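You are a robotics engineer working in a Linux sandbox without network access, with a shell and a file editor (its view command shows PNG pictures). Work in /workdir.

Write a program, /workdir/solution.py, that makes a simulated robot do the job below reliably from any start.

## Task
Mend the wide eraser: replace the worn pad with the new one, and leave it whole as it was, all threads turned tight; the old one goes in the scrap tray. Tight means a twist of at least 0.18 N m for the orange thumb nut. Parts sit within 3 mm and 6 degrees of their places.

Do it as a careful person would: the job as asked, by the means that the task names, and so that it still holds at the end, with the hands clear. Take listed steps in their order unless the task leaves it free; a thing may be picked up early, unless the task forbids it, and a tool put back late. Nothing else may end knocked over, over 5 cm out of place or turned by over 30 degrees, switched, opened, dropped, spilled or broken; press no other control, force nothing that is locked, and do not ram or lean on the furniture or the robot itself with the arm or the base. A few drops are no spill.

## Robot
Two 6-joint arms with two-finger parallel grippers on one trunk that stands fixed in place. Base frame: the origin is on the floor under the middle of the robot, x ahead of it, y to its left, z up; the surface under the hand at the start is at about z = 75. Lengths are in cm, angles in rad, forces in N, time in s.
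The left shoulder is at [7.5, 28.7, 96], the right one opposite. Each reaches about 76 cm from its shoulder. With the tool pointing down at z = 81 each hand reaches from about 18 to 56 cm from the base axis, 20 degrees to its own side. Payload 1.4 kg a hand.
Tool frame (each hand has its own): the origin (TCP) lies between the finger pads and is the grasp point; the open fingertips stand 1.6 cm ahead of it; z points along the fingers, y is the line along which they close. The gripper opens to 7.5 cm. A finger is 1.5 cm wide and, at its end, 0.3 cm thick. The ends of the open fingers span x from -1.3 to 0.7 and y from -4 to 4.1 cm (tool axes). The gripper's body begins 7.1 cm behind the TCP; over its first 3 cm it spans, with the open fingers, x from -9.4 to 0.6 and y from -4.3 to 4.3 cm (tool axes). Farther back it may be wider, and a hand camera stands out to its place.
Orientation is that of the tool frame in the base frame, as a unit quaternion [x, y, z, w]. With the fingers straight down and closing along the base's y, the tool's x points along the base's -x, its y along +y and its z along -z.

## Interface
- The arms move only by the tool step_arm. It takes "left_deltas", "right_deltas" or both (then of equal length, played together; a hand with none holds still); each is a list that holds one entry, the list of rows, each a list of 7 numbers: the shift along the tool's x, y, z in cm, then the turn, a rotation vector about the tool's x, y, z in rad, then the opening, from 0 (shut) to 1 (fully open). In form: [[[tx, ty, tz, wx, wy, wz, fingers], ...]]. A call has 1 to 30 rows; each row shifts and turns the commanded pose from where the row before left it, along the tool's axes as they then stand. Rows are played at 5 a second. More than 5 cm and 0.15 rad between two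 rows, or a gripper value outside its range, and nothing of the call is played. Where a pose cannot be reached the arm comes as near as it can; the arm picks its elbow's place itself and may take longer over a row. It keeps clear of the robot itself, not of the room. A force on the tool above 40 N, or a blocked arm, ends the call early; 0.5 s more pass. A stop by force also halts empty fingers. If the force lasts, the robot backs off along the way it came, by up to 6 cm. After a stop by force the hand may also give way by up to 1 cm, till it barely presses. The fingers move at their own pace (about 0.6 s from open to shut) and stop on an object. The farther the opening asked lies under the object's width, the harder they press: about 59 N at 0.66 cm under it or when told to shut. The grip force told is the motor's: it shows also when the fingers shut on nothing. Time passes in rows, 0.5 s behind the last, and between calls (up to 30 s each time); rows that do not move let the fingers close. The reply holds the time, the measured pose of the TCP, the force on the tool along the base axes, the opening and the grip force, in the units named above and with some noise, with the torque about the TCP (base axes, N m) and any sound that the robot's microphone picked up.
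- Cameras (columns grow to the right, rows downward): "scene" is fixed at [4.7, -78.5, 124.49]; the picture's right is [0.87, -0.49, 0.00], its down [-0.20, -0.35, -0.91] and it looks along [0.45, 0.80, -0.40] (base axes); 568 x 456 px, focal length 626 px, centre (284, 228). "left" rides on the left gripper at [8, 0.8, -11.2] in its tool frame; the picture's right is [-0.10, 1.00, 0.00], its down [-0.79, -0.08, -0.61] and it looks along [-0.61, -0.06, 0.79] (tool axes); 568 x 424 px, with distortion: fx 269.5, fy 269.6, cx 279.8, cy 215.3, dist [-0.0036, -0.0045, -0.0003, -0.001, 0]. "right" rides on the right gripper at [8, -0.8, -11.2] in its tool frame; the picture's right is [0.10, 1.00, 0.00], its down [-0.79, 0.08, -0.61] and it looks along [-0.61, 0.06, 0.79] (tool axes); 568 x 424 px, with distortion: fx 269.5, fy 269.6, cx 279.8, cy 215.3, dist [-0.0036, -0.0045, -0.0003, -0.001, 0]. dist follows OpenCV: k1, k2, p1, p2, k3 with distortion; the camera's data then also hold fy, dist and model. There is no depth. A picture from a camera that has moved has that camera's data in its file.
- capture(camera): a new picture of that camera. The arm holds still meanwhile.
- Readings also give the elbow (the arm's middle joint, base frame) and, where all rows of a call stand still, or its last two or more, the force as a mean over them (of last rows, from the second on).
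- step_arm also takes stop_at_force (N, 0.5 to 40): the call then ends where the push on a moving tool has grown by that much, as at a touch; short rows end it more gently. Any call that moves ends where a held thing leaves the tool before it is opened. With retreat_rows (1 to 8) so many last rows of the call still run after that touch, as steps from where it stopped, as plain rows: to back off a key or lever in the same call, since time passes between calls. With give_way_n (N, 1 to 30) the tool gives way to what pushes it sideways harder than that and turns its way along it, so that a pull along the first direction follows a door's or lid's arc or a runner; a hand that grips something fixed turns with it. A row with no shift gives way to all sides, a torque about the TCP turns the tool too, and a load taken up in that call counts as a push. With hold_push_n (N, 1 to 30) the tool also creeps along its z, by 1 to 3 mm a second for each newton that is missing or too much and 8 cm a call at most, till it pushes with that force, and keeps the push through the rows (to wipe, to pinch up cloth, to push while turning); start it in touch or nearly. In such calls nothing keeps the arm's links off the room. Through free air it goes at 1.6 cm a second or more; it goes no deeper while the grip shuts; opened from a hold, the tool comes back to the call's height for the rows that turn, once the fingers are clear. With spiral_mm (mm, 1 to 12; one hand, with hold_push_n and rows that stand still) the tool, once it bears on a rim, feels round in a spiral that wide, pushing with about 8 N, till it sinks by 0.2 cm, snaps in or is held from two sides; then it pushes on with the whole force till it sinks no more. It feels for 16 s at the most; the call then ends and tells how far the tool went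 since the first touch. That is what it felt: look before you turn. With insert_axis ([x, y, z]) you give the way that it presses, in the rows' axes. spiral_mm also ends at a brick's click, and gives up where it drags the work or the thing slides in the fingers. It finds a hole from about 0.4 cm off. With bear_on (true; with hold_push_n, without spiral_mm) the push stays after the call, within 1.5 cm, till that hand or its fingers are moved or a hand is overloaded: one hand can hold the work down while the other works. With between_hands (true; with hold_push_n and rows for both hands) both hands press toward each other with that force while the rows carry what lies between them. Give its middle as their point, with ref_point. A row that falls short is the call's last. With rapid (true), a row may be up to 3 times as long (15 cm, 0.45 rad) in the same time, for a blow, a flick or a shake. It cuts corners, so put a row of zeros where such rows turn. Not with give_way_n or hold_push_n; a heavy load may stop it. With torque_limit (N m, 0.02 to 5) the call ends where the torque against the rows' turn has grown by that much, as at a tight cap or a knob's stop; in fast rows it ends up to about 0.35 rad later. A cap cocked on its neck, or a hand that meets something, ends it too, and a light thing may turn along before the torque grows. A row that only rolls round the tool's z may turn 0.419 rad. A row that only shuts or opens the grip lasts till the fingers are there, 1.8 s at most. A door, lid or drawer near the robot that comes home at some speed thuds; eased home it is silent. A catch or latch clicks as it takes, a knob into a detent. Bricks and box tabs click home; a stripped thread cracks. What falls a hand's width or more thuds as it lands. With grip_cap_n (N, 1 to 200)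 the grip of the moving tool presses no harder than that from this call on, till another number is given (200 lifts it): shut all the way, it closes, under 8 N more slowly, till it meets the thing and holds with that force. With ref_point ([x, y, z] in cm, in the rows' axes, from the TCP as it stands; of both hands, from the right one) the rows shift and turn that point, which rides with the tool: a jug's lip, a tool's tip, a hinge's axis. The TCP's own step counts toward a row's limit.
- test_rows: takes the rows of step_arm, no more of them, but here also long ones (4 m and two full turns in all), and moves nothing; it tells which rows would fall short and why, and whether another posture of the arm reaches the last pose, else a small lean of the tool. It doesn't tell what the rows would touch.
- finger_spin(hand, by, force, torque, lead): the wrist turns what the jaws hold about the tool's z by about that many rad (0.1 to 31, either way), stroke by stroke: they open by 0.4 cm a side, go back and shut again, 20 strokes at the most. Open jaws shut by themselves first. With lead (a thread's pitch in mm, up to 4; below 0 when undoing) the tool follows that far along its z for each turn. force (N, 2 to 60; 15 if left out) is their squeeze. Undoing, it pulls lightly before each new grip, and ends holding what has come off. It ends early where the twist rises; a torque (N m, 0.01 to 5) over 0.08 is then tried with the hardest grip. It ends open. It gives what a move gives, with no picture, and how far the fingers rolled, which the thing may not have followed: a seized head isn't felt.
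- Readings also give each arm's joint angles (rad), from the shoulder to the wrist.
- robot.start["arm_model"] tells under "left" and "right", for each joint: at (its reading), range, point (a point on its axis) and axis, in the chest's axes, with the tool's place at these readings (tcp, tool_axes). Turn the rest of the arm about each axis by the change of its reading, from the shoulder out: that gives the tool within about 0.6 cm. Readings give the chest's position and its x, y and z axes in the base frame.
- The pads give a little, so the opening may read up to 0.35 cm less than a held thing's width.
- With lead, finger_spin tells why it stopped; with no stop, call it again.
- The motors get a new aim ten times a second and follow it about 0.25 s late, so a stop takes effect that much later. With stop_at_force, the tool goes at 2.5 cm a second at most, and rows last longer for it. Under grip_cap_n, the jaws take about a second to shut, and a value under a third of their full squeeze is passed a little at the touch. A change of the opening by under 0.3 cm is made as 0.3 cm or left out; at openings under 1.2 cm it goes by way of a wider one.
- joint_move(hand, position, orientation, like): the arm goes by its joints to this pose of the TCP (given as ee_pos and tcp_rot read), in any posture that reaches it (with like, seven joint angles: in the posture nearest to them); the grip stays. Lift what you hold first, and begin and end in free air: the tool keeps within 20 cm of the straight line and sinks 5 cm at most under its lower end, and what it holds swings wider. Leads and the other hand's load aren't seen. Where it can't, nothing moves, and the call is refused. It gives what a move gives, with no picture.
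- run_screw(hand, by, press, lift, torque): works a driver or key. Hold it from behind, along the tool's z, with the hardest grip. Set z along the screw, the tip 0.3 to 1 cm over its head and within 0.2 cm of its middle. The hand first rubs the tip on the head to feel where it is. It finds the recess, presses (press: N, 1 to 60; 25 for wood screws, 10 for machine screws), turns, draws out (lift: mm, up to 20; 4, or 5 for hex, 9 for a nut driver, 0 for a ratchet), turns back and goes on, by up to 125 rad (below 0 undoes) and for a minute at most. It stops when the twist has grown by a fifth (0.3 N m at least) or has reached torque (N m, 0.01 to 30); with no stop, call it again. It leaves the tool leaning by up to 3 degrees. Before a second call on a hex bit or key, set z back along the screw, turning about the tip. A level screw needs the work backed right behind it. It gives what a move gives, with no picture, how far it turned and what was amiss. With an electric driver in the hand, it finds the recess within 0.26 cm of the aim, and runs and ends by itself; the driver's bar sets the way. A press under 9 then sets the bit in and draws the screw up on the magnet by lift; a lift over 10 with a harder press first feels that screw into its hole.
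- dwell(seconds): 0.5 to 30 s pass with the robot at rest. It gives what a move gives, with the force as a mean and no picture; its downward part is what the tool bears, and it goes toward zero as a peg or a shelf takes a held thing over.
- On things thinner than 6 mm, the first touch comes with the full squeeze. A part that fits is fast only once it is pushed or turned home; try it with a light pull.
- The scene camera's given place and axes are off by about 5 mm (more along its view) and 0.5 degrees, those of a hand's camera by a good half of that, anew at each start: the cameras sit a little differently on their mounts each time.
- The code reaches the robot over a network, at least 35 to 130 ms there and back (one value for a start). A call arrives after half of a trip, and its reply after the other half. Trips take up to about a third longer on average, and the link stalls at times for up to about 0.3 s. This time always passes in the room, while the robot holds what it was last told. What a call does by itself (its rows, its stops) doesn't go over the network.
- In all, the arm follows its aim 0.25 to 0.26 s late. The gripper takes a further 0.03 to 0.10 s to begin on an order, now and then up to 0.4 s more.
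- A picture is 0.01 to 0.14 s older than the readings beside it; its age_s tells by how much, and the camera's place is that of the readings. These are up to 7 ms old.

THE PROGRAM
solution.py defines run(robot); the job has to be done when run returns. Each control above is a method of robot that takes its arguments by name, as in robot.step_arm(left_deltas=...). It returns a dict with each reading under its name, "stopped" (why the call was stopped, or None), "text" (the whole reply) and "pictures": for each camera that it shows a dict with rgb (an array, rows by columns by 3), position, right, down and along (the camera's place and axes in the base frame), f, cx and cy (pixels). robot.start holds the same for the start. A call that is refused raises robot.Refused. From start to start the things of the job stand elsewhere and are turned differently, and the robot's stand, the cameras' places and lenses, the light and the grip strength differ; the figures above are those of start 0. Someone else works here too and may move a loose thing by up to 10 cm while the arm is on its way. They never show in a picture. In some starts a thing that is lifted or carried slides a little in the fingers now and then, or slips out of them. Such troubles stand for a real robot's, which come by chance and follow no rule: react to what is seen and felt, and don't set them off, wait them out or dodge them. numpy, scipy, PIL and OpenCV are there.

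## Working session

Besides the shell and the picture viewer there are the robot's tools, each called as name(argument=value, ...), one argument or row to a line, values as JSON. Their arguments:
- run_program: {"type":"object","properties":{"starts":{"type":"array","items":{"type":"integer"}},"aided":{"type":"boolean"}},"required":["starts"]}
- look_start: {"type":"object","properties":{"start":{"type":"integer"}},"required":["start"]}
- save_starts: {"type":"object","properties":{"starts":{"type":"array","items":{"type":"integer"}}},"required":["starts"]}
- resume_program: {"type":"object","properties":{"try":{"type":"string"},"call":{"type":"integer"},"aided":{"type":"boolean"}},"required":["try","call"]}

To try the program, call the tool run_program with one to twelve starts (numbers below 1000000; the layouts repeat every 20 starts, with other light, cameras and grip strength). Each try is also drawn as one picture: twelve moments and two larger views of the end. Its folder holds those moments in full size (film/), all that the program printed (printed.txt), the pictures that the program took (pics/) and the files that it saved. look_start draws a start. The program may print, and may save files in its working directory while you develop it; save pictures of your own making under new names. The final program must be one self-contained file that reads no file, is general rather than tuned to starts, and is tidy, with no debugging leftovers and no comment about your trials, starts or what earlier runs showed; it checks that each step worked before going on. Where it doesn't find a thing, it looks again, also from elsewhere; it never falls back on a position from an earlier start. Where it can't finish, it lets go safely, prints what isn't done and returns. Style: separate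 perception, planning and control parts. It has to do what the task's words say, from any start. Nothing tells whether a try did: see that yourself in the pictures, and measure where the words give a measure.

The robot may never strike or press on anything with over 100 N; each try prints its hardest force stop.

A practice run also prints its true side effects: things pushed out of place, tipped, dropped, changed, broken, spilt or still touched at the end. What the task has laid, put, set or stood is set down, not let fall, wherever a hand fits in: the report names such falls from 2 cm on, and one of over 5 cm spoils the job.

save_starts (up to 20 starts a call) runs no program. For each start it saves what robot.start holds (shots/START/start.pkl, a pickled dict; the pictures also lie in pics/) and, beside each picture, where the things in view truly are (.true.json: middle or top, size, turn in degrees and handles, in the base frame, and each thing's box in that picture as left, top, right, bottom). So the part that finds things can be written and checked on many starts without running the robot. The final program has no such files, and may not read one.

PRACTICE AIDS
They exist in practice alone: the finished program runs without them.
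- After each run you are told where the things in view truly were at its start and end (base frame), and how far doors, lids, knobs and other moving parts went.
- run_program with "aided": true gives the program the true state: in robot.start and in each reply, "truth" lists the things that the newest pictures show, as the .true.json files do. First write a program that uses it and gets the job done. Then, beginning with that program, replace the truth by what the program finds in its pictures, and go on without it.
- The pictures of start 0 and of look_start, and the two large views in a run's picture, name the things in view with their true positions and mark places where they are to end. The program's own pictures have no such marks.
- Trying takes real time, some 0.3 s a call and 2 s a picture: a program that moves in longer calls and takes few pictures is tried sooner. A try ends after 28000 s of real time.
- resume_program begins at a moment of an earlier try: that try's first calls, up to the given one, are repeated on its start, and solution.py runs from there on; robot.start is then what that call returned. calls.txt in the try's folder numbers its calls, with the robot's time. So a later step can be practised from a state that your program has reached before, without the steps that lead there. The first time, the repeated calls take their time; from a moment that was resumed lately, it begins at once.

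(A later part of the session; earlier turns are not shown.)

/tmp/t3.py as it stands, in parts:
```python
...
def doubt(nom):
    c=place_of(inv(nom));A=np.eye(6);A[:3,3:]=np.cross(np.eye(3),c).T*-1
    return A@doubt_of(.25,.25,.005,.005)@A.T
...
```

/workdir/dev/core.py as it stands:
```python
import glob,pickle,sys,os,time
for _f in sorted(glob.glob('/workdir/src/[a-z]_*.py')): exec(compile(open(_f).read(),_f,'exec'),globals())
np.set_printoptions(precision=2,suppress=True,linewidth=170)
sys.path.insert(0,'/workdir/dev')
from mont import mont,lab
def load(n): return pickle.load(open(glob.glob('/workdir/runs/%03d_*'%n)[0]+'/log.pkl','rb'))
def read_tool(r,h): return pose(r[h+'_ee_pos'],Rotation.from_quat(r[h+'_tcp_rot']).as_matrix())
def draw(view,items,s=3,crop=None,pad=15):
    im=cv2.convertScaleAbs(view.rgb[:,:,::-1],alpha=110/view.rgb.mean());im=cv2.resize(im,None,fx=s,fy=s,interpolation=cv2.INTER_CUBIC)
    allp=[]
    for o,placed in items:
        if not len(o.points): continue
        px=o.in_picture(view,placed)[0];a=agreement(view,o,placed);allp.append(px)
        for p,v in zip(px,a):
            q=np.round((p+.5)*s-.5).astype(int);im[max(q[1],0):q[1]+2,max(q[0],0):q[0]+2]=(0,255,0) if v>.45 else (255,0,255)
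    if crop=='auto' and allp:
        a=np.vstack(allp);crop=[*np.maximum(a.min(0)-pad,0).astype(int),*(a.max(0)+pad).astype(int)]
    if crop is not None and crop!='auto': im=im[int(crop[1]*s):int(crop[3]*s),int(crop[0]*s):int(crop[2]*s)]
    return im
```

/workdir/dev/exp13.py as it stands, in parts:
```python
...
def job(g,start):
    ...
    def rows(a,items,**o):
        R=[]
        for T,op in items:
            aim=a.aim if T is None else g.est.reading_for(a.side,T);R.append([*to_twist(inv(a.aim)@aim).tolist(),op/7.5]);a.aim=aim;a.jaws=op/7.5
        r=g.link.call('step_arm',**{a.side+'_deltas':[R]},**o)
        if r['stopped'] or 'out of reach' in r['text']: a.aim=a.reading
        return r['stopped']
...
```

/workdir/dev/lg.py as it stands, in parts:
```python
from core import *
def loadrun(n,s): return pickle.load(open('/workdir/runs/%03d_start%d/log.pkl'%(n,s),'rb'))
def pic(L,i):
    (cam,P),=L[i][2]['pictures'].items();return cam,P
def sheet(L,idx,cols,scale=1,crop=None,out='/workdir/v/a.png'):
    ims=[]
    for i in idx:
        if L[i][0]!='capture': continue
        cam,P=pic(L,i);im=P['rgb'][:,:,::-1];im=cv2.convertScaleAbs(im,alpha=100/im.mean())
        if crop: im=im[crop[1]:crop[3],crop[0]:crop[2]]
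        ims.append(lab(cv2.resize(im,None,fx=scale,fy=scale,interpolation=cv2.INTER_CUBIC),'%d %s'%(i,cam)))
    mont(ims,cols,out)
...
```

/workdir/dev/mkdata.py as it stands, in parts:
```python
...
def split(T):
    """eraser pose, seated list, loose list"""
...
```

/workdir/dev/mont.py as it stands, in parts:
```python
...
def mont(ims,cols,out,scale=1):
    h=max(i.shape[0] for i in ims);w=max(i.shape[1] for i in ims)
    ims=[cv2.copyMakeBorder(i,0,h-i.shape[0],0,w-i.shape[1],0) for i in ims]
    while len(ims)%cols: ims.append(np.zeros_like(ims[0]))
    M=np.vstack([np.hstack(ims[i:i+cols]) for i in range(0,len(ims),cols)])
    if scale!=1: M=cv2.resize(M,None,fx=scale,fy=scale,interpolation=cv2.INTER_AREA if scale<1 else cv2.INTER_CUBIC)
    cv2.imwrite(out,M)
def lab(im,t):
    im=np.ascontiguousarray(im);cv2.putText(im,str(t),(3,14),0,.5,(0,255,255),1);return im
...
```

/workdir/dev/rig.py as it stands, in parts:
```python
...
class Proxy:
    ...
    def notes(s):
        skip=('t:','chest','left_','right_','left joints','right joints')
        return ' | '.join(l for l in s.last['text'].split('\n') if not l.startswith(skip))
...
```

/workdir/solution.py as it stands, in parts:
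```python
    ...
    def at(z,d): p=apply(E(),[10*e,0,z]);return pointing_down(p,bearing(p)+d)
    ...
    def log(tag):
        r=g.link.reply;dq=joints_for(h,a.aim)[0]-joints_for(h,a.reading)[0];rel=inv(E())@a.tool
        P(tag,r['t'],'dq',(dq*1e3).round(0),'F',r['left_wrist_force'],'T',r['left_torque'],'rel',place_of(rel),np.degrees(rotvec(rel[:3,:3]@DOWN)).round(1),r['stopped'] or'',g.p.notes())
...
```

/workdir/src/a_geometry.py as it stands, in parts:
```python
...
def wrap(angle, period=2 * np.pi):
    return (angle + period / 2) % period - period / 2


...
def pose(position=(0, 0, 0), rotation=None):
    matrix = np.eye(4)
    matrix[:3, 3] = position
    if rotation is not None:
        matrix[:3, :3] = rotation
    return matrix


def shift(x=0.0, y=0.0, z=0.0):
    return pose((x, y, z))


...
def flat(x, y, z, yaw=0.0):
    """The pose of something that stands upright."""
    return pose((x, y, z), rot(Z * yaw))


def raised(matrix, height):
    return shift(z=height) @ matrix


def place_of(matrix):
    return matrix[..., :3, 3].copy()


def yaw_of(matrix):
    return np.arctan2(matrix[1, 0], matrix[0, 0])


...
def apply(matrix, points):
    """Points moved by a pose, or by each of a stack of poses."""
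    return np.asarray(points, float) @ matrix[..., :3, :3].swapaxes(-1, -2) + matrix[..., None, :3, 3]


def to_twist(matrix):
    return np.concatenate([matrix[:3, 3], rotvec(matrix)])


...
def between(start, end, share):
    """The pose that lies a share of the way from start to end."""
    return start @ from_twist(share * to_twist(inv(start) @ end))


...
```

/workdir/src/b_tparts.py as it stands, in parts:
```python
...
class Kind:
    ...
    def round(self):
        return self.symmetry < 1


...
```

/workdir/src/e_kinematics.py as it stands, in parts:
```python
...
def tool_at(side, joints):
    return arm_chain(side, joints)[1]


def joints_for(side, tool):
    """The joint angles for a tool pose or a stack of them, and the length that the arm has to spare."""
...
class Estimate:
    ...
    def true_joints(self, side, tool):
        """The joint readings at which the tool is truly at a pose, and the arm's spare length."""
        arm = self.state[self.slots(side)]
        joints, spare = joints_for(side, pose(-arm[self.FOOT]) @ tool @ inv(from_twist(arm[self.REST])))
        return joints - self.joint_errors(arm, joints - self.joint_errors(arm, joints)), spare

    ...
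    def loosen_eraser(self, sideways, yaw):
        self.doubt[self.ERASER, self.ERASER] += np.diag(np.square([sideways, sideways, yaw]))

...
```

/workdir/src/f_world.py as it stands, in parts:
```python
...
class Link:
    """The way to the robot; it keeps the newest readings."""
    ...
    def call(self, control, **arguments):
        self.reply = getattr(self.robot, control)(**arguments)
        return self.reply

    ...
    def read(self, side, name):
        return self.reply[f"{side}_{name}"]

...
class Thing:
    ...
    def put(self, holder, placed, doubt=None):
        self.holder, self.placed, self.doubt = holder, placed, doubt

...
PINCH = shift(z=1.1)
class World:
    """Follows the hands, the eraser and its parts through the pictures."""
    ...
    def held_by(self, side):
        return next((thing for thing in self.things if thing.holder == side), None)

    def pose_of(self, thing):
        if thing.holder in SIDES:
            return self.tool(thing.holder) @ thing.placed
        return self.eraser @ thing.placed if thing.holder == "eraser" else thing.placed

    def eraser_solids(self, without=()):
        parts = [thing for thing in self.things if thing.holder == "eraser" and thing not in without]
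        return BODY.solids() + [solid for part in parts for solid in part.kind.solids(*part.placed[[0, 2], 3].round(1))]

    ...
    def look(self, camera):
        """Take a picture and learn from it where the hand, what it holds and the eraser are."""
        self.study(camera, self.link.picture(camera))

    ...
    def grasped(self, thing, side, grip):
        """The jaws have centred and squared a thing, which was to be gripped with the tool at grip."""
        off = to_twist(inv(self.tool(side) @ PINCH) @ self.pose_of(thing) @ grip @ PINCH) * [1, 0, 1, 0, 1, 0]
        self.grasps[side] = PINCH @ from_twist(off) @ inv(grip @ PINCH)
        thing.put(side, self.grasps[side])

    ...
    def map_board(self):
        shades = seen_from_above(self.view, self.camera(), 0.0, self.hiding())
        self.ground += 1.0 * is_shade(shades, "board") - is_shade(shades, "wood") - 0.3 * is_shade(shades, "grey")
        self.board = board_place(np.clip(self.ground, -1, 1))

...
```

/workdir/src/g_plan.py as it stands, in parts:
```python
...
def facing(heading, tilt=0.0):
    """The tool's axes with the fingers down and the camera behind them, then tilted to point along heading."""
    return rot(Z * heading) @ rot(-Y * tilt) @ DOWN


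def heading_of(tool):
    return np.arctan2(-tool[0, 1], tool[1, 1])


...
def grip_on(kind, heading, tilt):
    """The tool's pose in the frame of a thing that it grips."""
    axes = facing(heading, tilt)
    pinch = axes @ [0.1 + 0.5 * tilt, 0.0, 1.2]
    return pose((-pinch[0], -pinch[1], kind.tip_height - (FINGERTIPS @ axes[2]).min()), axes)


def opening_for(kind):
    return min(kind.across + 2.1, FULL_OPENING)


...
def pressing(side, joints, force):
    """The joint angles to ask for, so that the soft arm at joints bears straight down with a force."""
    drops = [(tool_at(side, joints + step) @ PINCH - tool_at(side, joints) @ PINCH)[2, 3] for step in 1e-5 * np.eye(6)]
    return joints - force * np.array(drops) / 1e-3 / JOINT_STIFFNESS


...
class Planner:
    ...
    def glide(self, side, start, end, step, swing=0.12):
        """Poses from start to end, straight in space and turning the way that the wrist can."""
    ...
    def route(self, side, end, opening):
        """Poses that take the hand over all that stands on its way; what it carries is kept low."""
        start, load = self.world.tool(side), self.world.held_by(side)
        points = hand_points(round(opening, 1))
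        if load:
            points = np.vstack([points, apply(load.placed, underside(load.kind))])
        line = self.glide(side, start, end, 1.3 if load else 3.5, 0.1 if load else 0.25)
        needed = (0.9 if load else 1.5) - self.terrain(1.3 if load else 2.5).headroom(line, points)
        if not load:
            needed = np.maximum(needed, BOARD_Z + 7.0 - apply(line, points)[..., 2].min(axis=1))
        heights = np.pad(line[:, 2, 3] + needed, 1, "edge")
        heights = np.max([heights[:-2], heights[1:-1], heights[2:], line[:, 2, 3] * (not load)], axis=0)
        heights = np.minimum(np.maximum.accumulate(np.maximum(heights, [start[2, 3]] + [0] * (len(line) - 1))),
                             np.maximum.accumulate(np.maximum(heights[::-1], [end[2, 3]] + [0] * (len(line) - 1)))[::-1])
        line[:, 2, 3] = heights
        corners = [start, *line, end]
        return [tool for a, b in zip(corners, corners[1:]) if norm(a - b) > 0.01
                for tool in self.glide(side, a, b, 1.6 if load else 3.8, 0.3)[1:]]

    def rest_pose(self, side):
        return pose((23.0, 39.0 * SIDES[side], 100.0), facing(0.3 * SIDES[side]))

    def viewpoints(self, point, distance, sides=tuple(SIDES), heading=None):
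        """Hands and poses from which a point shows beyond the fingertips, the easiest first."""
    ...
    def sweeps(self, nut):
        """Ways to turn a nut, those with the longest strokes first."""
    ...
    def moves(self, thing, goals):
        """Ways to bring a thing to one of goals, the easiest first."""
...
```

```bash
cd /workdir; ls runs; ls runs/013_start14 | head -20; cd dev; cat > /tmp/t.py <<'E'
from lg import *
L=loadrun(13,14)
print(L[5][0],L[5][2].keys())
for n,k,r in L:
    if n=='step_arm' and r['stopped']: print(k.keys(),r['text']);break
seen=set()
for s in (1,3,13,14):
  L=loadrun(13,s)
  for n,k,r in L:
    if 'text' in r:
        for l in r['text'].split('\n'):
            if not l.startswith(('t:','chest','left_','right_','left joints','right joints')):
                import re
                key=re.sub(r'[-\d.]+','#',l)[:100]
                if key not in seen: seen.add(key);print(s,n,l[:300])
E
./py /tmp/t.py | cut -c1-330 | head -60; cat /workdir/runs/014*/printed.txt | head -30 | cut -c1-200
```

```text
002_start0
003_start13
004_start13
005_start13
006_start13
007_start13
008_start13
009_start0
009_start1
009_start2
009_start3
010_start0
010_start1
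010_start2
011_start13
011_start5
011_start6
011_start7
012_start13
013_start1
013_start13
013_start14
013_start3
014_start1
014_start13
014_start14
014_start3
calls.txt
end.pkl
film
film.png
frame_off.pkl
frame_on.pkl
log.pkl
new_in.pkl
nuts_off.pkl
pics
printed.txt
screw-1.pkl
screw1.pkl
see000.png
see001.png
see002.png
see003.png
see004.png
see005.png
see006.png
capture dict_keys(['stopped', 'text', 'taken', 'truth', 'pictures'])
dict_keys(['right_deltas']) t: 836.9
left_ee_pos: [27.37, 36.01, 99.23]
left_tcp_rot: [0.032, 0.999, 0.025, -0.009]
left_wrist_force: [0.0, 0.4, 0.1]
left_torque: [-0.01, -0.02, 0.01]
left_opening: 4.39
left_gripper_force: 0.0
left_joint angles: [-0.185, -0.024, 0.0, 1.806, 1.367, 1.623, -0.248]
left_elbow: [7.29, 30.21, 122.41]
right_ee_pos: [29.99, -8.29, 80.71]
right_tcp_rot: [-0.328, 0.944, 0.024, 0.01]
right_wrist_force: [-0.4, 0.1, 1.7]
right_torque: [-0.01, 0.0, 0.01]
right_opening: 4.56
right_gripper_force: 0.1
right_joint angles: [0.71, 0.513, 0.0, 1.892, 0.7, 1.534, 0.042]
right_elbow: [17.31, -20.2, 119.01]
right joints allow a turn about the tool's z of: [2.094, -2.094]
chest position: [0.0, 0.02, 96.0]
chest axes: [[1.0, 0.0, 0.0], [0.0, 1.0, 0.0], [0.0, 0.0, 1.0]]
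stops so far: 1, the hardest at 44 N
stopped in row 1 (right hand): the force on the tool passed its limit at 44 N (the readings are from after the stop); the commanded pose is now the measured one
1 capture taken
1 step_arm stopped in row 5 (right hand): the held thing left the tool; the commanded pose is now the measured one
1 step_arm stops so far: 1, the hardest at 42 N
1 step_arm stopped in row 1 (right hand): the force on the tool passed its limit at 42 N (the readings are from after the stop); the commanded pose is now the measured one
1 step_arm the right tool went since the first touch: [0.29, 0.05, 0.11]
1 step_arm right hand out of reach, approached as far as the arm can: row 17 (row 17: the arm would meet the robot's body; short by 1.2 cm and 0.105 rad)
3 step_arm left hand out of reach, approached as far as the arm can: row 2 (row 2: joint 4 at its end (1 is at the shoulder); short by 3.0 cm and 0.017 rad)
3 step_arm right hand out of reach, approached as far as the arm can: row 9 (row 9: the arm would meet the other arm; short by 2.0 cm and 0.07 rad)
3 step_arm left hand out of reach, approached as far as the arm can: row 1 (row 1: the arm would meet the other arm; short by 1.8 cm and 0.105 rad)
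13 step_arm stopped in row 17 (right hand): the torque grew by the amount asked; the commanded pose is now the measured one
left fingers 0.9375951839861606 [ 0.4  -0.42 -0.03 -0.    0.    0.  ]
right fingers 0.8403747927831596 [ 0.1  -0.03 -0.38 -0.    0.    0.  ]
left fingers 0.9263764344401275 [ 0.3   0.07  0.03  0.    0.   -0.  ]
right fingers 0.8554973073771234 [ 0.56  0.04 -0.11  0.    0.   -0.  ]
left fingers 0.9298277778412007 [ 0.23 -0.16 -0.25 -0.   -0.    0.  ]
right fingers 0.9555695305256303 [ 0.24 -0.23 -0.17 -0.    0.    0.  ]
left fingers 0.8956642281242535 [ 0.1  -0.22 -0.44  0.   -0.   -0.  ]
right fingers 0.9393367963527763 [ 0.09 -0.08 -0.28 -0.   -0.    0.  ]
```

View /workdir/start0/pics/000_scene.png

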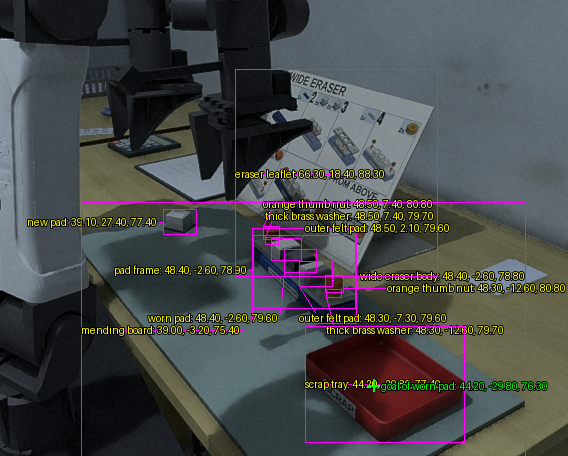

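```bash
cd /workdir; cat > src/h_control.py <<'E'


# ======================================================================================
# Control: one arm
# ======================================================================================


class Setback(Exception):
    """A step did not work out; it may be tried anew."""


class Arm:
    """Moves one hand to poses that it is truly to have.

    A slight shake of the joints frees them from their friction, so that they end where they are sent."""

    SHAKE = np.array([0.6, 1.0, -0.8, 0.8, 0.8, 0.8]) / 1000
    SETTLING = (9, -9, 7, -5, 0)

    def __init__(self, planner, side):
        self.planner, self.world, self.link, self.side = planner, planner.world, planner.world.link, side
        self.aim, self.jaws = self.link.reading(side), FULL_OPENING
        self.fell_short = False

    @property
    def tool(self):
        return self.world.tool(self.side)

    @property
    def opening(self):
        return self.link.read(self.side, "opening")

    def joints(self, tool):
        return self.planner.joints(self.side, tool)

    def miss(self, tool):
        return norm(place_of(self.tool @ PINCH) - place_of(tool @ PINCH))

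    def rows(self, steps, stretch):
        """Rows for steps, which are joint angles (None to stay) with an opening, and the pose they end at."""
        rows, last = [], self.aim
        for joints, jaws in steps:
            end = last if joints is None else tool_at(self.side, joints)
            twist = to_twist(inv(last) @ end)
            count = int(max(norm(twist[:3]) / 4.9, norm(twist[3:]) / 0.145) / stretch) + 1
            poses = [between(last, end, k / count) for k in range(count + 1)]
            rows += [[*to_twist(inv(a) @ b).round(6).tolist(), jaws / FULL_OPENING] for a, b in zip(poses, poses[1:])]
            last = end
        return rows, last

    def can_take(self, tools):
        """Whether the robot itself finds nothing in the way of these poses."""
        corners = [self.tool, *tools]
        path = [tool for a, b in zip(corners, corners[1:]) for tool in self.planner.glide(self.side, a, b, 30.0, 0.8)[1:]]
        rows, _ = self.rows([(self.joints(tool), self.jaws) for tool in path], 20)
        return "short by" not in self.link.robot.test_rows(**{f"{self.side}_deltas": [rows[:30]]})["text"]

    def play(self, steps, **options):
        """Command steps; tells whether they ran to their end without meeting the torque limit."""
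        rows, self.aim = self.rows(steps, 3 if options.get("rapid") else 1)
        self.fell_short = False
        for first in range(0, len(rows), 30):
            reply = self.link.call("step_arm", **{f"{self.side}_deltas": [rows[first:first + 30]]}, **options)
            self.fell_short = "out of reach" in reply["text"]
            if reply["stopped"] or self.fell_short:
                self.aim = self.link.reading(self.side)
                break
        self.jaws = steps[-1][1]
        self.check_hold()
        if reply["stopped"] and "torque" not in reply["stopped"]:
            raise Setback(f"the {self.side} hand was stopped: {reply['stopped']}")
        return not reply["stopped"]

    def check_hold(self):
        thing = self.world.held_by(self.side)
        if thing and (self.opening < thing.kind.across - 0.7 or "left the tool" in (self.link.reply["stopped"] or "")):
            self.world.lose(thing)
            raise Setback(f"the {thing.kind.name} slipped out of the fingers")

    def follow(self, path, shakes, jaws=None):
        """Go along poses with a shake for each; shakes that are left over are done at the last pose."""
        angles = [self.joints(tool) for tool in path]
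        angles += angles[-1:] * (len(shakes) - len(path))
        openings = [self.jaws if jaws is None or k < len(path) // 2 else jaws for k in range(len(angles))]
        self.play([(joints + shake * self.SHAKE, opening) for joints, shake, opening in zip(angles, shakes, openings)])

    def recentre(self):
        """In free air, what is left between command and reading is mostly an error of the command."""
        reading = self.link.reading(self.side)
        self.aim = between(self.aim, reading, 0.6 if norm(place_of(self.aim) - place_of(reading)) < 0.25 else 0.85)

    def travel(self, end, jaws=None):
        """Go through free air, over all that stands in the way."""
        for _ in range(2):
            path = self.planner.route(self.side, end, max(self.opening, jaws or 0)) or [end]
            self.follow(path, [0] * len(path) + list(self.SETTLING), jaws)
            self.recentre()
            if not self.fell_short or self.miss(end) < 1.0:
                return
        raise Setback(f"the {self.side} hand cannot reach where it should")

    def settle(self, end, step=0.8):
        """Go straight to a pose nearby, in free air."""
        path = self.planner.glide(self.side, self.tool, end, step)[1:]
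        self.follow(path, [5 * (-1) ** k for k in range(len(path) - 1, 0, -1)] + list(self.SETTLING))
        self.recentre()

    def creep(self, end, step=0.4):
        """Go straight and slowly toward a pose that may lie a little beyond what the hand meets."""
        path = self.planner.glide(self.side, self.tool, end, step)[1:]
        self.follow(path, [6 * (-1) ** k for k in range(len(path), 0, -1)] + [5, -3, 0])

    def rise(self, height):
        path = self.planner.glide(self.side, self.tool, raised(self.tool, height), 1.2)[1:]
        self.follow(path, [0] * len(path))

    def set_jaws(self, opening, squeeze=200.0):
        self.play([(None, opening)], grip_cap_n=squeeze)

    def rest(self):
        if self.miss(self.planner.rest_pose(self.side)) > 5:
            self.travel(self.planner.rest_pose(self.side), FULL_OPENING)
E
python3 - <<'E'
import re
p='/workdir/src/f_world.py';s=open(p).read()
s=s.replace('''    def eraser_solids(self, without=()):''','''    def lose(self, thing):
        """It is no longer known where a thing is, only where it last was."""
        thing.put(None, self.pose_of(thing))

    def eraser_solids(self, without=()):''')
open(p,'w').write(s)
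p='/workdir/src/g_plan.py';s=open(p).read()
s=s.replace("needed = (0.9 if load else 1.5)","needed = (1.3 if load else 1.5)")
open(p,'w').write(s)
E
cat > dev/tail.py <<'E'


# ---------------------------------------------------------------- development tail
import os, pickle, sys, time, traceback
np.set_printoptions(precision=2, suppress=True, linewidth=200)
START = int(os.getcwd().split('start')[-1].split('_')[0]) if 'start' in os.getcwd() else -1
_LOG = None
def say(*a):
    print(*a, file=_LOG, flush=True)
class Proxy:
    def __init__(s, robot):
        global _LOG
        _LOG = open('log.txt', 'w')
        s._r = robot; s.start = robot.start; s.Refused = robot.Refused; s.f = open('log.pkl', 'wb'); s.n = -1; s.truth = robot.start.get('truth'); s.t = 0
        s.keep('start', {}, robot.start)
    def keep(s, name, k, r):
        s.n += 1
        q = dict(r)
        if 'pictures' in q:
            q['pictures'] = {c: {**P, 'rgb': cv2.imencode('.png', P['rgb'], [cv2.IMWRITE_PNG_COMPRESSION, 1])[1]} for c, P in r['pictures'].items()}
        pickle.dump((name, k, q), s.f); s.f.flush()
    def note(s, name, data):
        pickle.dump((name, s.n, data), s.f); s.f.flush()
    def __getattr__(s, name):
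        def f(**k):
            r = getattr(s._r, name)(**k)
            if r.get('truth'): s.truth = r['truth']
            s.t = r.get('t', s.t)
            s.keep(name, k, r)
            if name != 'capture':
                notes = [l for l in r['text'].split('\n') if not l.startswith(('t:', 'chest', 'left_', 'right_', 'left joints', 'right joints'))]
                if notes and (name != 'test_rows' or 'short' in r['text']): say('  #%d %s:' % (s.n, name), ' | '.join(notes)[:400])
            return r
        return f
    def things(s, name): return [t for t in s.truth or () if t['name'] == name and 'centre' in t]
def snapshot(w):
    return dict(x=w.estimate.state.copy(), P=w.estimate.doubt.copy(), last=dict(w.estimate.last_seen), things=[(t.holder, t.placed, t.doubt) for t in w.things],
                board=w.board, known=w.eraser_known, tints=dict(w.tints), mounts=dict(w.mounts), grasps=dict(w.grasps),
                reply={k: v for k, v in w.link.reply.items() if k not in ('pictures', 'truth', 'arm_model')})
_study = World.study
def study(w, camera, picture):
    r = w.link.robot
    r.note('before', snapshot(w)); t0 = time.process_time(); w._fits = []
    _study(w, camera, picture)
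    r.note('after', snapshot(w))
    b = r.things('wide eraser body'); E = w.eraser
    say('  #%d t%.0f look %s %s E %.2f %.2f %.1f' % (r.n, r.t, camera, w.eraser_in_view, E[0, 3], E[1, 3], np.degrees(yaw_of(E))),
        'true', b and (b[0]['centre'][:2], b[0]['yaw']), ' '.join(w._fits[:5]), 'cpu %.1f' % (time.process_time() - t0))
World.study = study
_match = World.match
def match(w, *a, **k):
    m = _match(w, *a, **k)
    getattr(w, '_fits', []).append('%.2f/%d' % (m.fit.score, m.fit.support))
    return m
World.match = match
E
cat > dev/build.py <<'E'
import glob,sys
src=''.join(open(f).read() for f in sorted(glob.glob('/workdir/src/[a-z]_*.py')))
for f in sys.argv[1:]: src+=open('/workdir/dev/'+f).read()
compile(src,'solution.py','exec')
open('/workdir/solution.py','w').write(src);print(len(src.split('\n')),'lines')
E
cat > dev/lg2.py <<'E'
from lg import *
def loadlog(n,s):
    L=[];S={};f=open(glob.glob('/workdir/runs/%03d_start%d/log.pkl'%(n,s))[0],'rb')
    while True:
        try: e=pickle.load(f)
        except Exception: break
        if isinstance(e[1],int): S.setdefault((e[0],e[1]),[]).append(e[2])
        else: L.append(e)
    return L,S
def picture(L,i,cam=None):
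    P=L[i][2]['pictures'];cam=cam or list(P)[0];return cam,{**P[cam],'rgb':cv2.imdecode(P[cam]['rgb'],1)}
class Fake:
    def __init__(s,L): s.start={**L[0][2],'pictures':{c:picture(L,0,c)[1] for c in L[0][2]['pictures']}}
def restore(w,sn):
    w.estimate.state,w.estimate.doubt,w.estimate.last_seen=sn['x'].copy(),sn['P'].copy(),dict(sn['last'])
    for t,a in zip(w.things,sn['things']): t.put(*a)
    w.board,w.eraser_known,w.tints,w.mounts,w.grasps,w.link.reply=sn['board'],sn['known'],dict(sn['tints']),dict(sn['mounts']),dict(sn['grasps']),sn['reply']
    return w
def sheet(L,idx,cols,scale=1,crop=None,out='/workdir/v/a.png'):
    ims=[]
    for i in idx:
        if i>=len(L) or L[i][0]!='capture': continue
        cam,P=picture(L,i);im=P['rgb'][:,:,::-1];im=cv2.convertScaleAbs(im,alpha=100/im.mean())
        if crop: im=im[crop[1]:crop[3],crop[0]:crop[2]]
        ims.append(lab(cv2.resize(im,None,fx=scale,fy=scale,interpolation=cv2.INTER_CUBIC if scale>=1 else cv2.INTER_AREA),'%d %s'%(i,cam)))
    mont(ims,cols,out)
def truths(L,i,name): return [t for t in L[i][2].get('truth',()) if t['name']==name and 'centre' in t]
E
cat > /tmp/t.py <<'E'
from core import *
import pickle
class R:
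    pass
for s in range(20):
    r=R();r.start=pickle.load(open('/workdir/shots/%d/start.pkl'%s,'rb'));t0=time.time()
    w=World(Link(r));T={}
    import json
    for f in glob.glob('/workdir/shots/%d/pics/*.true.json'%s):
        d=json.load(open(f))
        for t in (d if isinstance(d,list) else d['things']):
            if 'centre' in t: T[t['name']]=t
    out=[]
    for cam in('left','right','scene'):
        w.study(cam,r.start['pictures'][cam]);w.map_board()
        def err(P,n): return '%.1f/%.0f'%(norm(P[:2,3]-T[n]['centre'][:2]),np.degrees(wrap(yaw_of(P)-np.radians(T[n]['yaw']),np.pi))) if n in T else '?'
        o=cam+' E '+(err(w.eraser,'wide eraser body') if w.eraser_in_view else '-')
        if w.eraser_known:
          for th,n in((w.tray,'scrap tray'),(w.new_pad,'new pad')):
            o+=' '+n[-3:]+' '+(err(th.placed,n) if w.follow(th) else '-')
        out.append(o)
    print(s,' | '.join(out),'B',err(w.board,'mending board'),'%.1fs'%(time.time()-t0))
E
cd dev; ./py /tmp/t.py
```

```text
0 left E 2.6/5 ray - pad 1.8/5 | right E 0.9/2 ray 1.6/2 pad - | scene E 0.4/0 ray 2.2/-1 pad - B 0.9/1 6.6s
1 left E 0.9/-2 ray - pad 0.6/-2 | right E 0.4/-1 ray 0.6/-1 pad 0.5/-1 | scene E 0.4/-0 ray 0.5/1 pad 0.6/-1 B 0.7/-1 4.2s
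2 left E 1.2/3 ray - pad 1.5/4 | right E 0.5/1 ray 1.6/1 pad 1.0/2 | scene E 1.0/0 ray - pad 1.0/1 B 0.4/1 7.3s
3 left E 1.4/1 ray - pad - | right E 1.4/1 ray 0.9/2 pad 2.3/4 | scene E 1.2/1 ray 0.4/-1 pad 0.9/2 B 1.9/1 7.2s
4 left E 1.6/3 ray - pad - | right E 0.2/1 ray 0.9/1 pad 0.3/1 | scene E 0.4/-0 ray - pad 1.3/-0 B 0.4/2 6.4s
5 left E 3.3/5 ray - pad - | right E 0.5/1 ray 0.7/0 pad 0.4/-1 | scene E 0.4/0 ray 1.4/1 pad 1.0/-2 B 0.9/0 4.8s
6 left E 0.9/2 ray - pad 0.7/3 | right E 0.3/1 ray 0.9/1 pad 0.9/2 | scene E 0.3/1 ray 1.2/3 pad 1.1/1 B 1.5/1 5.1s
7 left E 1.1/3 ray - pad 0.1/2 | right E 0.2/0 ray 0.6/1 pad - | scene E 0.2/-0 ray 1.9/2 pad 0.5/1 B 0.6/1 5.2s
8 left E 3.7/-7 ray - pad 3.0/-7 | right E 1.6/-3 ray - pad - | scene E 1.1/-0 ray 4.3/0 pad 0.5/0 B 1.7/-2 8.0s
9 left E 0.4/1 ray - pad - | right E 0.1/0 ray - pad - | scene E 0.2/-0 ray 5.7/0 pad - B 0.4/0 7.9s
10 left E 1.2/5 ray - pad 2.5/5 | right E 0.6/2 ray - pad 2.2/3 | scene E 0.9/2 ray 2.9/-1 pad - B 0.4/3 6.9s
11 left E 1.1/-3 ray - pad 0.4/-3 | right E 0.4/-0 ray - pad 0.3/-0 | scene E 0.4/-0 ray 4.6/1 pad 0.5/0 B 1.1/0 6.6s
12 left E 0.7/2 ray - pad 0.4/1 | right E 0.2/1 ray 1.3/1 pad 0.3/-0 | scene E 0.2/0 ray 2.2/1 pad 0.9/-0 B 0.2/0 4.3s
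13 left E 1.0/3 ray - pad 1.6/3 | right E 0.8/1 ray - pad - | scene E 0.8/0 ray - pad 1.7/1 B 1.2/2 7.5s
14 left E 1.4/-7 ray - pad 0.9/-4 | right E 0.6/-3 ray 1.8/-3 pad 0.8/-4 | scene E 0.2/-2 ray - pad 0.7/-2 B 0.8/-3 7.1s
15 left E 0.7/-2 ray - pad 0.6/-1 | right E 0.4/-1 ray - pad - | scene E 0.3/-1 ray - pad 0.7/-2 B 0.7/-1 7.2s
16 left E 1.1/-4 ray 2.5/-4 pad 0.7/-5 | right E 0.3/-1 ray 0.5/-1 pad 0.7/-2 | scene E 0.4/-0 ray 1.6/-0 pad - B 0.8/0 5.1s
17 left E 1.0/-2 ray - pad 0.7/-1 | right E - ray 4.4/88 pad 3.1/-1 | scene E 0.4/0 ray 3.0/-85 pad 0.9/-2 B 1.4/-1 10.4s
18 left E 1.1/-1 ray - pad - | right E 0.9/1 ray - pad - | scene E 0.4/-0 ray - pad - B 0.6/1 7.1s
19 left E 0.4/-1 ray 0.6/-1 pad 0.2/-1 | right E 0.1/-1 ray 0.5/0 pad 0.2/-1 | scene E 0.1/-1 ray 1.3/-0 pad 0.3/0 B 0.5/-1 4.2s
```

```bash
cd /workdir; cat > src/i_skills.py <<'E'


# ======================================================================================
# Control: looking for things, taking them up and putting them down
# ======================================================================================

HOVER = 4.5
PECKS = np.array([(0, 0), (1, 0), (-1, 0), (0, 1), (0, -1), (2, 0), (-2, 0), (1.3, 1.3), (-1.3, -1.3), (1.3, -1.3), (-1.3, 1.3)])


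class Handler:
    """Handles the things with both hands, and looks before and after each step."""

    def __init__(self, world):
        self.world, self.planner = world, Planner(world)
        self.arms = {side: Arm(self.planner, side) for side in SIDES}

    def use(self, side):
        """One arm, once the other is out of its way."""
        for other in self.arms.values():
            if other.side != side:
                other.rest()
        return self.arms[side]

    def viewings(self, point, distance, count):
        """Take pictures of a point from up to count different sides, and pause after each."""
        used = []
        for side, tool in self.planner.viewpoints(point, distance):
            if len(used) < count and all(abs(wrap(heading_of(tool) - heading)) > 0.7 for heading in used):
                arm = self.use(side)
                if arm.can_take([tool]):
                    used.append(heading_of(tool))
                    arm.travel(tool, FULL_OPENING)
                    self.world.look(side)
                    yield

    def shows(self, thing):
        """Whether the newest picture shows a thing, or with BODY the eraser; what it shows is taken in."""
        if thing is BODY or thing.holder == "eraser":
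            return self.world.eraser_in_view
        return self.world.follow(thing)

    def find(self, thing):
        """Look for a thing where it last was, and then all over the board."""
        last = self.world.eraser if thing is BODY else thing.placed
        spots = [] if last is None else [(np.array([*last[:2, 3], BOARD_Z]), 23.0, 2)]
        spots += [(apply(self.world.board, (along, 0, 0))[0], 28.0, 2) for along in (-12, 12, -28, 28, 0)]
        for spot in spots:
            if any(self.shows(thing) for _ in self.viewings(*spot)):
                return
        raise Setback(f"the {(thing if thing is BODY else thing.kind).name} is nowhere to be seen")

    def sight(self, arm, thing):
        """Look at a thing that should be in view."""
        self.world.look(arm.side)
        if self.shows(thing):
            return
        if thing is BODY or thing.holder == "eraser":
            self.world.eraser_known = False
            raise Setback("the eraser is not where it was")
        self.world.lose(thing)
        raise Setback(f"the {thing.kind.name} is not where it was")

    def hover(self, arm, thing, tool_for, jaws=None):
        """Bring the hand to a pose that is tied to a thing, and look whether that is still where it was."""
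        planned = tool_for()
        arm.travel(planned, jaws)
        self.sight(arm, thing)
        change = to_twist(inv(planned) @ tool_for())
        if norm(change[:3]) > 2.5 or norm(change[3:]) > 0.2:
            raise Setback("a thing lies elsewhere than was planned for")

    def align(self, arm, thing, tool_for, within, tries):
        for _ in range(tries):
            if arm.miss(tool_for()) < within:
                return
            arm.settle(tool_for())
            self.sight(arm, thing)

    def choose(self, thing, goals):
        """The easiest way to bring a thing to one of goals that the robot can take, or None."""
        for move in self.planner.moves(thing, goals)[:12]:
            ends = [self.world.pose_of(thing) @ move.grip, move.goal @ move.grip]
            if self.use(move.side).can_take(ends):
                return move
        return None

    def pick(self, thing, move):
        arm, kind = self.use(move.side), thing.kind

        def grip(height=0.0):
            return raised(self.world.pose_of(thing) @ move.grip, height)

        self.hover(arm, thing, lambda: grip(HOVER), opening_for(kind))
        self.align(arm, thing, lambda: grip(HOVER), 0.6, 2)
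        self.align(arm, thing, grip, 0.11, 3)
        lift = 1.5 if thing.holder == "board" else max(self.entry(thing) - thing.placed[2, 3], 1.0) + 1.2
        arm.set_jaws(0.0, kind.squeeze)
        if not -0.45 < arm.opening - kind.across < 0.25:
            arm.set_jaws(opening_for(kind))
            raise Setback(f"the fingers did not get the {kind.name}")
        self.world.grasped(thing, move.side, move.grip)
        self.world.look(move.side)
        self.world.estimate.loosen_eraser(0.1, 0.008)
        arm.creep(raised(arm.tool, lift))
        self.world.look(move.side)

    def let_go(self, arm, thing, holder, placed, doubt=None):
        thing.put(holder, placed, doubt)
        arm.set_jaws(opening_for(thing.kind))
        arm.rise(HOVER)

    def put(self, thing, move, base=None):
        """Set the held thing down on the board, or in base."""
        arm = self.arms[move.side]
        within_base = move.goal if base is None else inv(base.placed) @ move.goal

        def tool(height):
            return raised((within_base if base is None else base.placed @ within_base) @ inv(thing.placed), height)

        if base is None:
            arm.travel(tool(1.4))
            self.world.look(move.side)
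        else:
            self.hover(arm, base, lambda: tool(HOVER))
        arm.creep(tool(-0.4 if base is None else -0.7), 0.5)
        landed = self.world.pose_of(thing)
        self.let_go(arm, thing, "board" if base is None else "tray", flat(*landed[:2, 3], move.goal[2, 3], yaw_of(landed)), ON_BOARD)
        self.world.look(move.side)
        if base is None and not self.world.follow(thing):
            self.world.lose(thing)

    @staticmethod
    def entry(thing):
        """The height over the eraser's underside at which a part first meets what takes it."""
        return FRAME_SEAT if thing.kind in (NEW_PAD, WORN_PAD) else STUD_TOP

    def insert(self, thing, move):
        """Lower the held part into its seat; where it lands on the rim it is lifted and tried a little aside."""
        arm, world, entry = self.arms[move.side], self.world, self.entry(thing)
        seat = NUT_FREE if thing.kind is NUT else thing.seat[2, 3]
        yaw = yaw_of(inv(world.eraser) @ move.goal)
        yaw = yaw if thing.kind.round else np.pi * round(yaw / np.pi)

        def tool(height, aside=(0, 0)):
            aimed = world.eraser @ flat(thing.seat[0, 3], 0, height, yaw) @ inv(thing.placed)
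            return pose(rot(Z * heading_of(aimed)) @ [*aside, 0]) @ aimed

        def height():
            return (inv(world.eraser) @ world.pose_of(thing))[2, 3]

        self.hover(arm, BODY, lambda: tool(STUD_TOP + 1.2))
        self.align(arm, BODY, lambda: tool(STUD_TOP + 0.6), 0.07, 2)
        for aside in PECKS * (0.11 if entry < STUD_TOP else 0.17):
            self.align(arm, BODY, lambda: tool(entry + 0.55, aside), 0.05, 3)
            for depth in sorted({max(entry - 1.1, seat - 0.45), seat - 0.45}, reverse=True):
                if height() > depth + 0.5:
                    arm.creep(tool(depth, aside), 0.35)
                if height() > depth + 0.68:
                    break
            world.estimate.loosen_eraser(0.1, 0.008)
            self.sight(arm, BODY)
            if height() < seat + 0.22:
                return self.let_go(arm, thing, "eraser", shift(thing.seat[0, 3], 0, seat))
            arm.creep(raised(arm.tool, entry + 0.8 - height()))
            world.estimate.loosen_eraser(0.1, 0.008)
            self.sight(arm, BODY)
        raise Setback(f"the {thing.kind.name} did not go into its seat")
E
cat > dev/exp15.py <<'E'

def run(robot):
    robot = Proxy(robot)
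    try: job(robot)
    except Exception: say(traceback.format_exc()); print(traceback.format_exc()[-400:])
def job(robot):
    w = World(Link(robot)); H = Handler(w); pl = H.planner
    for cam in ('left', 'right', 'scene'):
        w.study(cam, robot.start['pictures'][cam]); w.map_board()
    nut = w.nuts[START % 2]
    sw = pl.sweeps(nut)[0]; arm = H.use(sw.side); h = sw.side; say(sw)
    on = lambda hd, z=0: raised(pose(place_of(w.pose_of(nut))) @ grip_on(NUT, hd, sw.tilt), z)
    for hd in (sw.low + .3, (sw.low + sw.high) / 2, sw.high - .3):
        arm.travel(on(hd, HOVER + 1), 4.4); H.sight(arm, nut)
    sw = next(s for s in pl.sweeps(nut) if s.side == h); say(sw)
    # test_rows
    for pts in ([on(x) for x in np.linspace(sw.high + .5, sw.low - .5, 20)], [pose((x, y * SIDES[h], 78), facing(0)) for x, y in ((35, 10), (28, 0), (22, 0), (18, 0), (15, 0), (22, -10), (25, -25), (25, -35), (60, 0), (70, 0))], [on(sw.high - .3, 3)]):
        rows, _ = arm.rows([(w.estimate.true_joints(h, T)[0], 4.4) for T in pts], 20)
        r = robot.test_rows(**{h + '_deltas': [rows]}); say('TEST', {k: v for k, v in r.items()})
    def show(tag):
        r = w.link.reply; qa = joints_for(h, arm.aim)[0]; q = joints_for(h, w.link.reading(h))[0]
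        say('#%d %s hd %.3f lag6 %.3f' % (robot.n, tag, heading_of(arm.tool), -SIDES[h] * (qa[5] - q[5])), 'T', r[h + '_torque'], 'F', r.get(h + '_mean force', r[h + '_wrist_force']), 'o', arm.opening, 'z %.2f' % arm.tool[2, 3])
    F = {1: 15, 14: 20, 3: 12, 13: 20, 4: 15}[START]
    pj = lambda hd, f=F: pressing(h, arm.joints(on(hd)), f)
    def station(hd):
        arm.travel(on(hd, 2.5), 4.4); H.sight(arm, nut); H.align(arm, nut, lambda: on(hd), .1, 4); arm.set_jaws(0); show('grip')
        arm.play([(pj(hd, F * k / 3), 0) for k in (1, 2, 3, 3, 3)]); show('pressed')
    def free():
        hd = heading_of(arm.tool); arm.play([(pj(hd, F * k / 2), 0) for k in (2, 1, 0, 0)]); show('eased'); arm.set_jaws(4.4); w.estimate.loosen_eraser(.3, .03); H.sight(arm, nut); arm.rise(2.5)
    mid = (sw.low + sw.high) / 2; hd = mid - .3
    station(hd)
    for k in range(24):
        hd += .02 if k < 10 else .1; arm.play([(pj(hd), 0)]); show('undo')
    w.estimate.loosen_eraser(.3, .03); w.look(h)
    for k in range(60):
        hd -= .1 if k < 6 else .04; arm.play([(pj(hd), 0)]); show('do')
        if k % 5 == 4: w.estimate.loosen_eraser(.3, .03); w.look(h)
        if 'crack' in w.link.reply['text'] or hd < sw.low: break
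        if START in (1, 3) and abs(w.link.read(h, 'torque')[2]) > .36: break
    free()
E
cd dev; ./py build.py tail.py exp15.py
```

```text
1757 lines
```

run_program(
  starts=[1,14,3,13],
  aided=true,
)

```text
start 1: the program ran to its end; ended at 92 s after 97 calls; force stops 0; side effects: none; picture: runs/015_start1/film.png
truly, at the start (base frame, cm): wide eraser body middle [28.6, -10.1, 78.8], turned -102.0 degrees; outer felt pad middle [29.6, -5.5, 79.6], turned -102.0 degrees; new pad middle [37.0, 8.2, 77.4], turned 112.0 degrees; outer felt pad middle [27.7, -14.7, 79.6], turned -102.0 degrees; pad frame middle [28.6, -10.1, 78.9], turned -102.0 degrees; thick brass washer middle [30.7, -0.3, 79.7], turned -102.0 degrees; thick brass washer middle [26.6, -19.9, 79.7], turned -102.0 degrees; orange thumb nut middle [30.7, -0.3, 80.8], turned -102.0 degrees; orange thumb nut middle [26.6, -19.9, 80.8], turned -102.0 degrees; worn pad middle [28.6, -10.1, 79.6], turned -102.0 degrees; scrap tray top [26.5, -37.0, 76.3], turned -132.0 degrees; scrap tray middle [26.5, -37.0, 77.4], turned -132.0 degrees; mending board middle [28.4, -17.1, 75.4], turned -125.0 degrees; eraser leaflet middle [63.8, -26.6, 88.3], turned -141.0 degrees; folded paper middle [50.0, -55.2, 75.1], its own corners [[47.0, -48.5, 75.0], [42.8, -54.3, 75.2], [52.7, -61.8, 75.2], [57.1, -55.6, 75.0]], 39% lying open
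truly, at the end (base frame, cm): wide eraser body middle [27.6, -10.0, 78.8], turned -107.0 degrees; outer felt pad middle [28.9, -5.5, 79.6], turned -107.0 degrees; new pad middle [37.0, 8.2, 77.4], turned 112.0 degrees; outer felt pad middle [26.2, -14.5, 79.6], turned -107.0 degrees; pad frame middle [27.6, -10.0, 78.9], turned -107.0 degrees; thick brass washer middle [30.5, -0.5, 79.7], turned -107.0 degrees; thick brass washer middle [24.6, -19.6, 79.7], turned -107.0 degrees; orange thumb nut middle [30.5, -0.5, 80.8], turned -123.0 degrees; orange thumb nut middle [24.6, -19.6, 80.8], turned -107.0 degrees; worn pad middle [27.6, -10.0, 79.6], turned -107.0 degrees; scrap tray top [26.5, -37.0, 76.3], turned -132.0 degrees; mending board middle [28.4, -17.1, 75.4], turned -125.0 degrees; scrap tray middle [26.5, -37.0, 77.4], turned -132.0 degrees; eraser leaflet middle [63.8, -26.6, 88.3], turned -141.0 degrees

start 14: the program ran to its end; ended at 82 s after 80 calls; force stops 1, the hardest at 41 N; side effects: be nut1 is still touched; picture: runs/015_start14/film.png
truly, at the start (base frame, cm): wide eraser body middle [29.2, 5.9, 78.8], turned -103.0 degrees; outer felt pad middle [30.3, 10.5, 79.6], turned -103.0 degrees; new pad middle [40.6, 24.7, 77.4], turned -81.0 degrees; outer felt pad middle [28.2, 1.3, 79.6], turned -103.0 degrees; pad frame middle [29.2, 5.9, 78.9], turned -103.0 degrees; thick brass washer middle [31.5, 15.6, 79.7], turned -103.0 degrees; thick brass washer middle [26.9, -3.8, 79.7], turned -103.0 degrees; orange thumb nut middle [31.5, 15.6, 80.8], turned -103.0 degrees; orange thumb nut middle [26.9, -3.8, 80.8], turned -103.0 degrees; worn pad middle [29.2, 5.9, 79.6], turned -103.0 degrees; scrap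 tray top [31.9, -23.2, 76.3], turned -99.0 degrees; scrap tray middle [31.9, -23.2, 77.4], turned -99.0 degrees; mending board middle [33.0, 3.9, 75.4], turned -99.0 degrees; eraser leaflet middle [64.5, 10.3, 88.3], turned -104.0 degrees
truly, at the end (base frame, cm): wide eraser body middle [29.1, 5.7, 78.8], turned -104.0 degrees; outer felt pad middle [30.2, 10.3, 79.6], turned -104.0 degrees; new pad middle [40.6, 24.7, 77.4], turned -81.0 degrees; outer felt pad middle [28.0, 1.2, 79.6], turned -104.0 degrees; pad frame middle [29.1, 5.7, 78.9], turned -104.0 degrees; thick brass washer middle [31.5, 15.5, 79.7], turned -104.0 degrees; thick brass washer middle [26.7, -4.0, 79.7], turned -104.0 degrees; orange thumb nut middle [31.5, 15.5, 80.8], turned -104.0 degrees; orange thumb nut middle [26.7, -4.0, 80.8], turned -102.0 degrees; worn pad middle [29.1, 5.7, 79.6], turned -104.0 degrees; scrap tray top [31.9, -23.2, 76.3], turned -99.0 degrees; mending board middle [33.0, 3.9, 75.4], turned -99.0 degrees; scrap tray middle [31.9, -23.2, 77.4], turned -99.0 degrees; eraser leaflet middle [64.5, 10.3, 88.3], turned -104.0 degrees
, 0)]); show('do')
                                ~~~~~~~~^^^^^^^^^^^^^^^
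  File "solution.py", line 1442, in play
    raise Setback(f"the {self.side} hand was stopped: {reply['stopped']}")
<run_path>.Setback: the right hand was stopped: stopped in row 1 (right hand): the force on the tool passed its limit at 41 N (the readings are from after the stop); the commanded pose is now the measured one

start 3: the program ran to its end; ended at 91 s after 92 calls; force stops 0; side effects: none; picture: runs/015_start3/film.png
truly, at the start (base frame, cm): wide eraser body middle [40.1, 4.0, 78.8], turned -111.0 degrees; outer felt pad middle [41.7, 8.4, 79.6], turned -111.0 degrees; new pad middle [44.2, 28.7, 77.4], turned 165.0 degrees; outer felt pad middle [38.4, -0.4, 79.6], turned -111.0 degrees; pad frame middle [40.1, 4.0, 78.9], turned -111.0 degrees; thick brass washer middle [43.6, 13.3, 79.7], turned -111.0 degrees; thick brass washer middle [36.5, -5.3, 79.7], turned -111.0 degrees; orange thumb nut middle [43.6, 13.3, 80.8], turned -111.0 degrees; orange thumb nut middle [36.5, -5.3, 80.8], turned -111.0 degrees; worn pad middle [40.1, 4.0, 79.6], turned -111.0 degrees; scrap tray top [35.9, -17.6, 76.3], turned 160.0 degrees; scrap tray middle [35.9, -17.6, 77.4], turned 160.0 degrees; mending board middle [39.6, 1.1, 75.4], turned -103.0 degrees
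truly, at the end (base frame, cm): wide eraser body middle [39.9, 4.1, 78.8], turned -112.0 degrees; outer felt pad middle [41.7, 8.4, 79.6], turned -112.0 degrees; new pad middle [44.2, 28.7, 77.4], turned 165.0 degrees; outer felt pad middle [38.1, -0.3, 79.6], turned -112.0 degrees; pad frame middle [39.9, 4.1, 78.9], turned -112.0 degrees; thick brass washer middle [43.7, 13.3, 79.7], turned -113.0 degrees; thick brass washer middle [36.1, -5.2, 79.7], turned -112.0 degrees; orange thumb nut middle [43.7, 13.3, 80.8], turned -126.0 degrees; orange thumb nut middle [36.1, -5.2, 80.8], turned -112.0 degrees; worn pad middle [39.9, 4.1, 79.6], turned -112.0 degrees; scrap tray top [35.9, -17.6, 76.3], turned 160.0 degrees; mending board middle [39.6, 1.1, 75.4], turned -103.0 degrees; eraser leaflet middle [71.5, 4.3, 88.3], turned -99.0 degrees; scrap tray middle [35.9, -17.6, 77.4], turned 160.0 degrees

start 13: the program ran to its end; ended at 118 s after 117 calls; force stops 0; side effects: none; picture: runs/015_start13/film.png
truly, at the start (base frame, cm): wide eraser body middle [35.3, 10.1, 78.8], turned -81.0 degrees; outer felt pad middle [34.6, 14.7, 79.6], turned -81.0 degrees; new pad middle [43.9, 9.5, 77.4], turned 74.0 degrees; outer felt pad middle [36.0, 5.5, 79.6], turned -81.0 degrees; pad frame middle [35.3, 10.1, 78.9], turned -81.0 degrees; thick brass washer middle [33.8, 20.0, 79.7], turned -81.0 degrees; thick brass washer middle [36.8, 0.2, 79.7], turned -81.0 degrees; orange thumb nut middle [33.8, 20.0, 80.8], turned -81.0 degrees; orange thumb nut middle [36.8, 0.2, 80.8], turned -81.0 degrees; worn pad middle [35.3, 10.1, 79.6], turned -81.0 degrees; scrap tray top [43.4, -21.8, 76.3], turned -80.0 degrees; mending board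 middle [35.8, 4.3, 75.4], turned -80.0 degrees; scrap tray middle [43.4, -21.8, 77.4], turned -80.0 degrees; eraser leaflet middle [63.6, 22.7, 88.3], turned -75.0 degrees
truly, at the end (base frame, cm): wide eraser body middle [40.2, 8.8, 78.8], turned -109.0 degrees; outer felt pad middle [41.7, 13.2, 79.6], turned -109.0 degrees; new pad middle [45.8, 8.5, 77.4], turned 71.0 degrees; outer felt pad middle [38.6, 4.3, 79.6], turned -109.0 degrees; pad frame middle [40.2, 8.8, 78.9], turned -109.0 degrees; thick brass washer middle [43.4, 18.2, 79.7], turned -109.0 degrees; thick brass washer middle [36.9, -0.7, 79.7], turned -109.0 degrees; orange thumb nut middle [43.4, 18.2, 80.8], turned -109.0 degrees; orange thumb nut middle [36.9, -0.7, 80.8], turned -136.0 degrees; worn pad middle [40.2, 8.8, 79.6], turned -109.0 degrees; scrap tray top [43.4, -21.8, 76.3], turned -80.0 degrees; mending board middle [35.7, 4.3, 75.4], turned -80.0 degrees; scrap tray middle [43.4, -21.8, 77.4], turned -80.0 degrees; eraser leaflet middle [63.6, 22.7, 88.3], turned -75.0 degrees; small whiteboard middle [45.9, 62.0, 75.4], turned -77.0 degrees; folded paper middle [76.9, -6.9, 75.1], its own corners [[70.0, -4.4, 75.0], [71.3, -11.4, 75.2], [83.5, -9.6, 75.2], [82.2, -2.1, 75.0]], 39% lying open
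```

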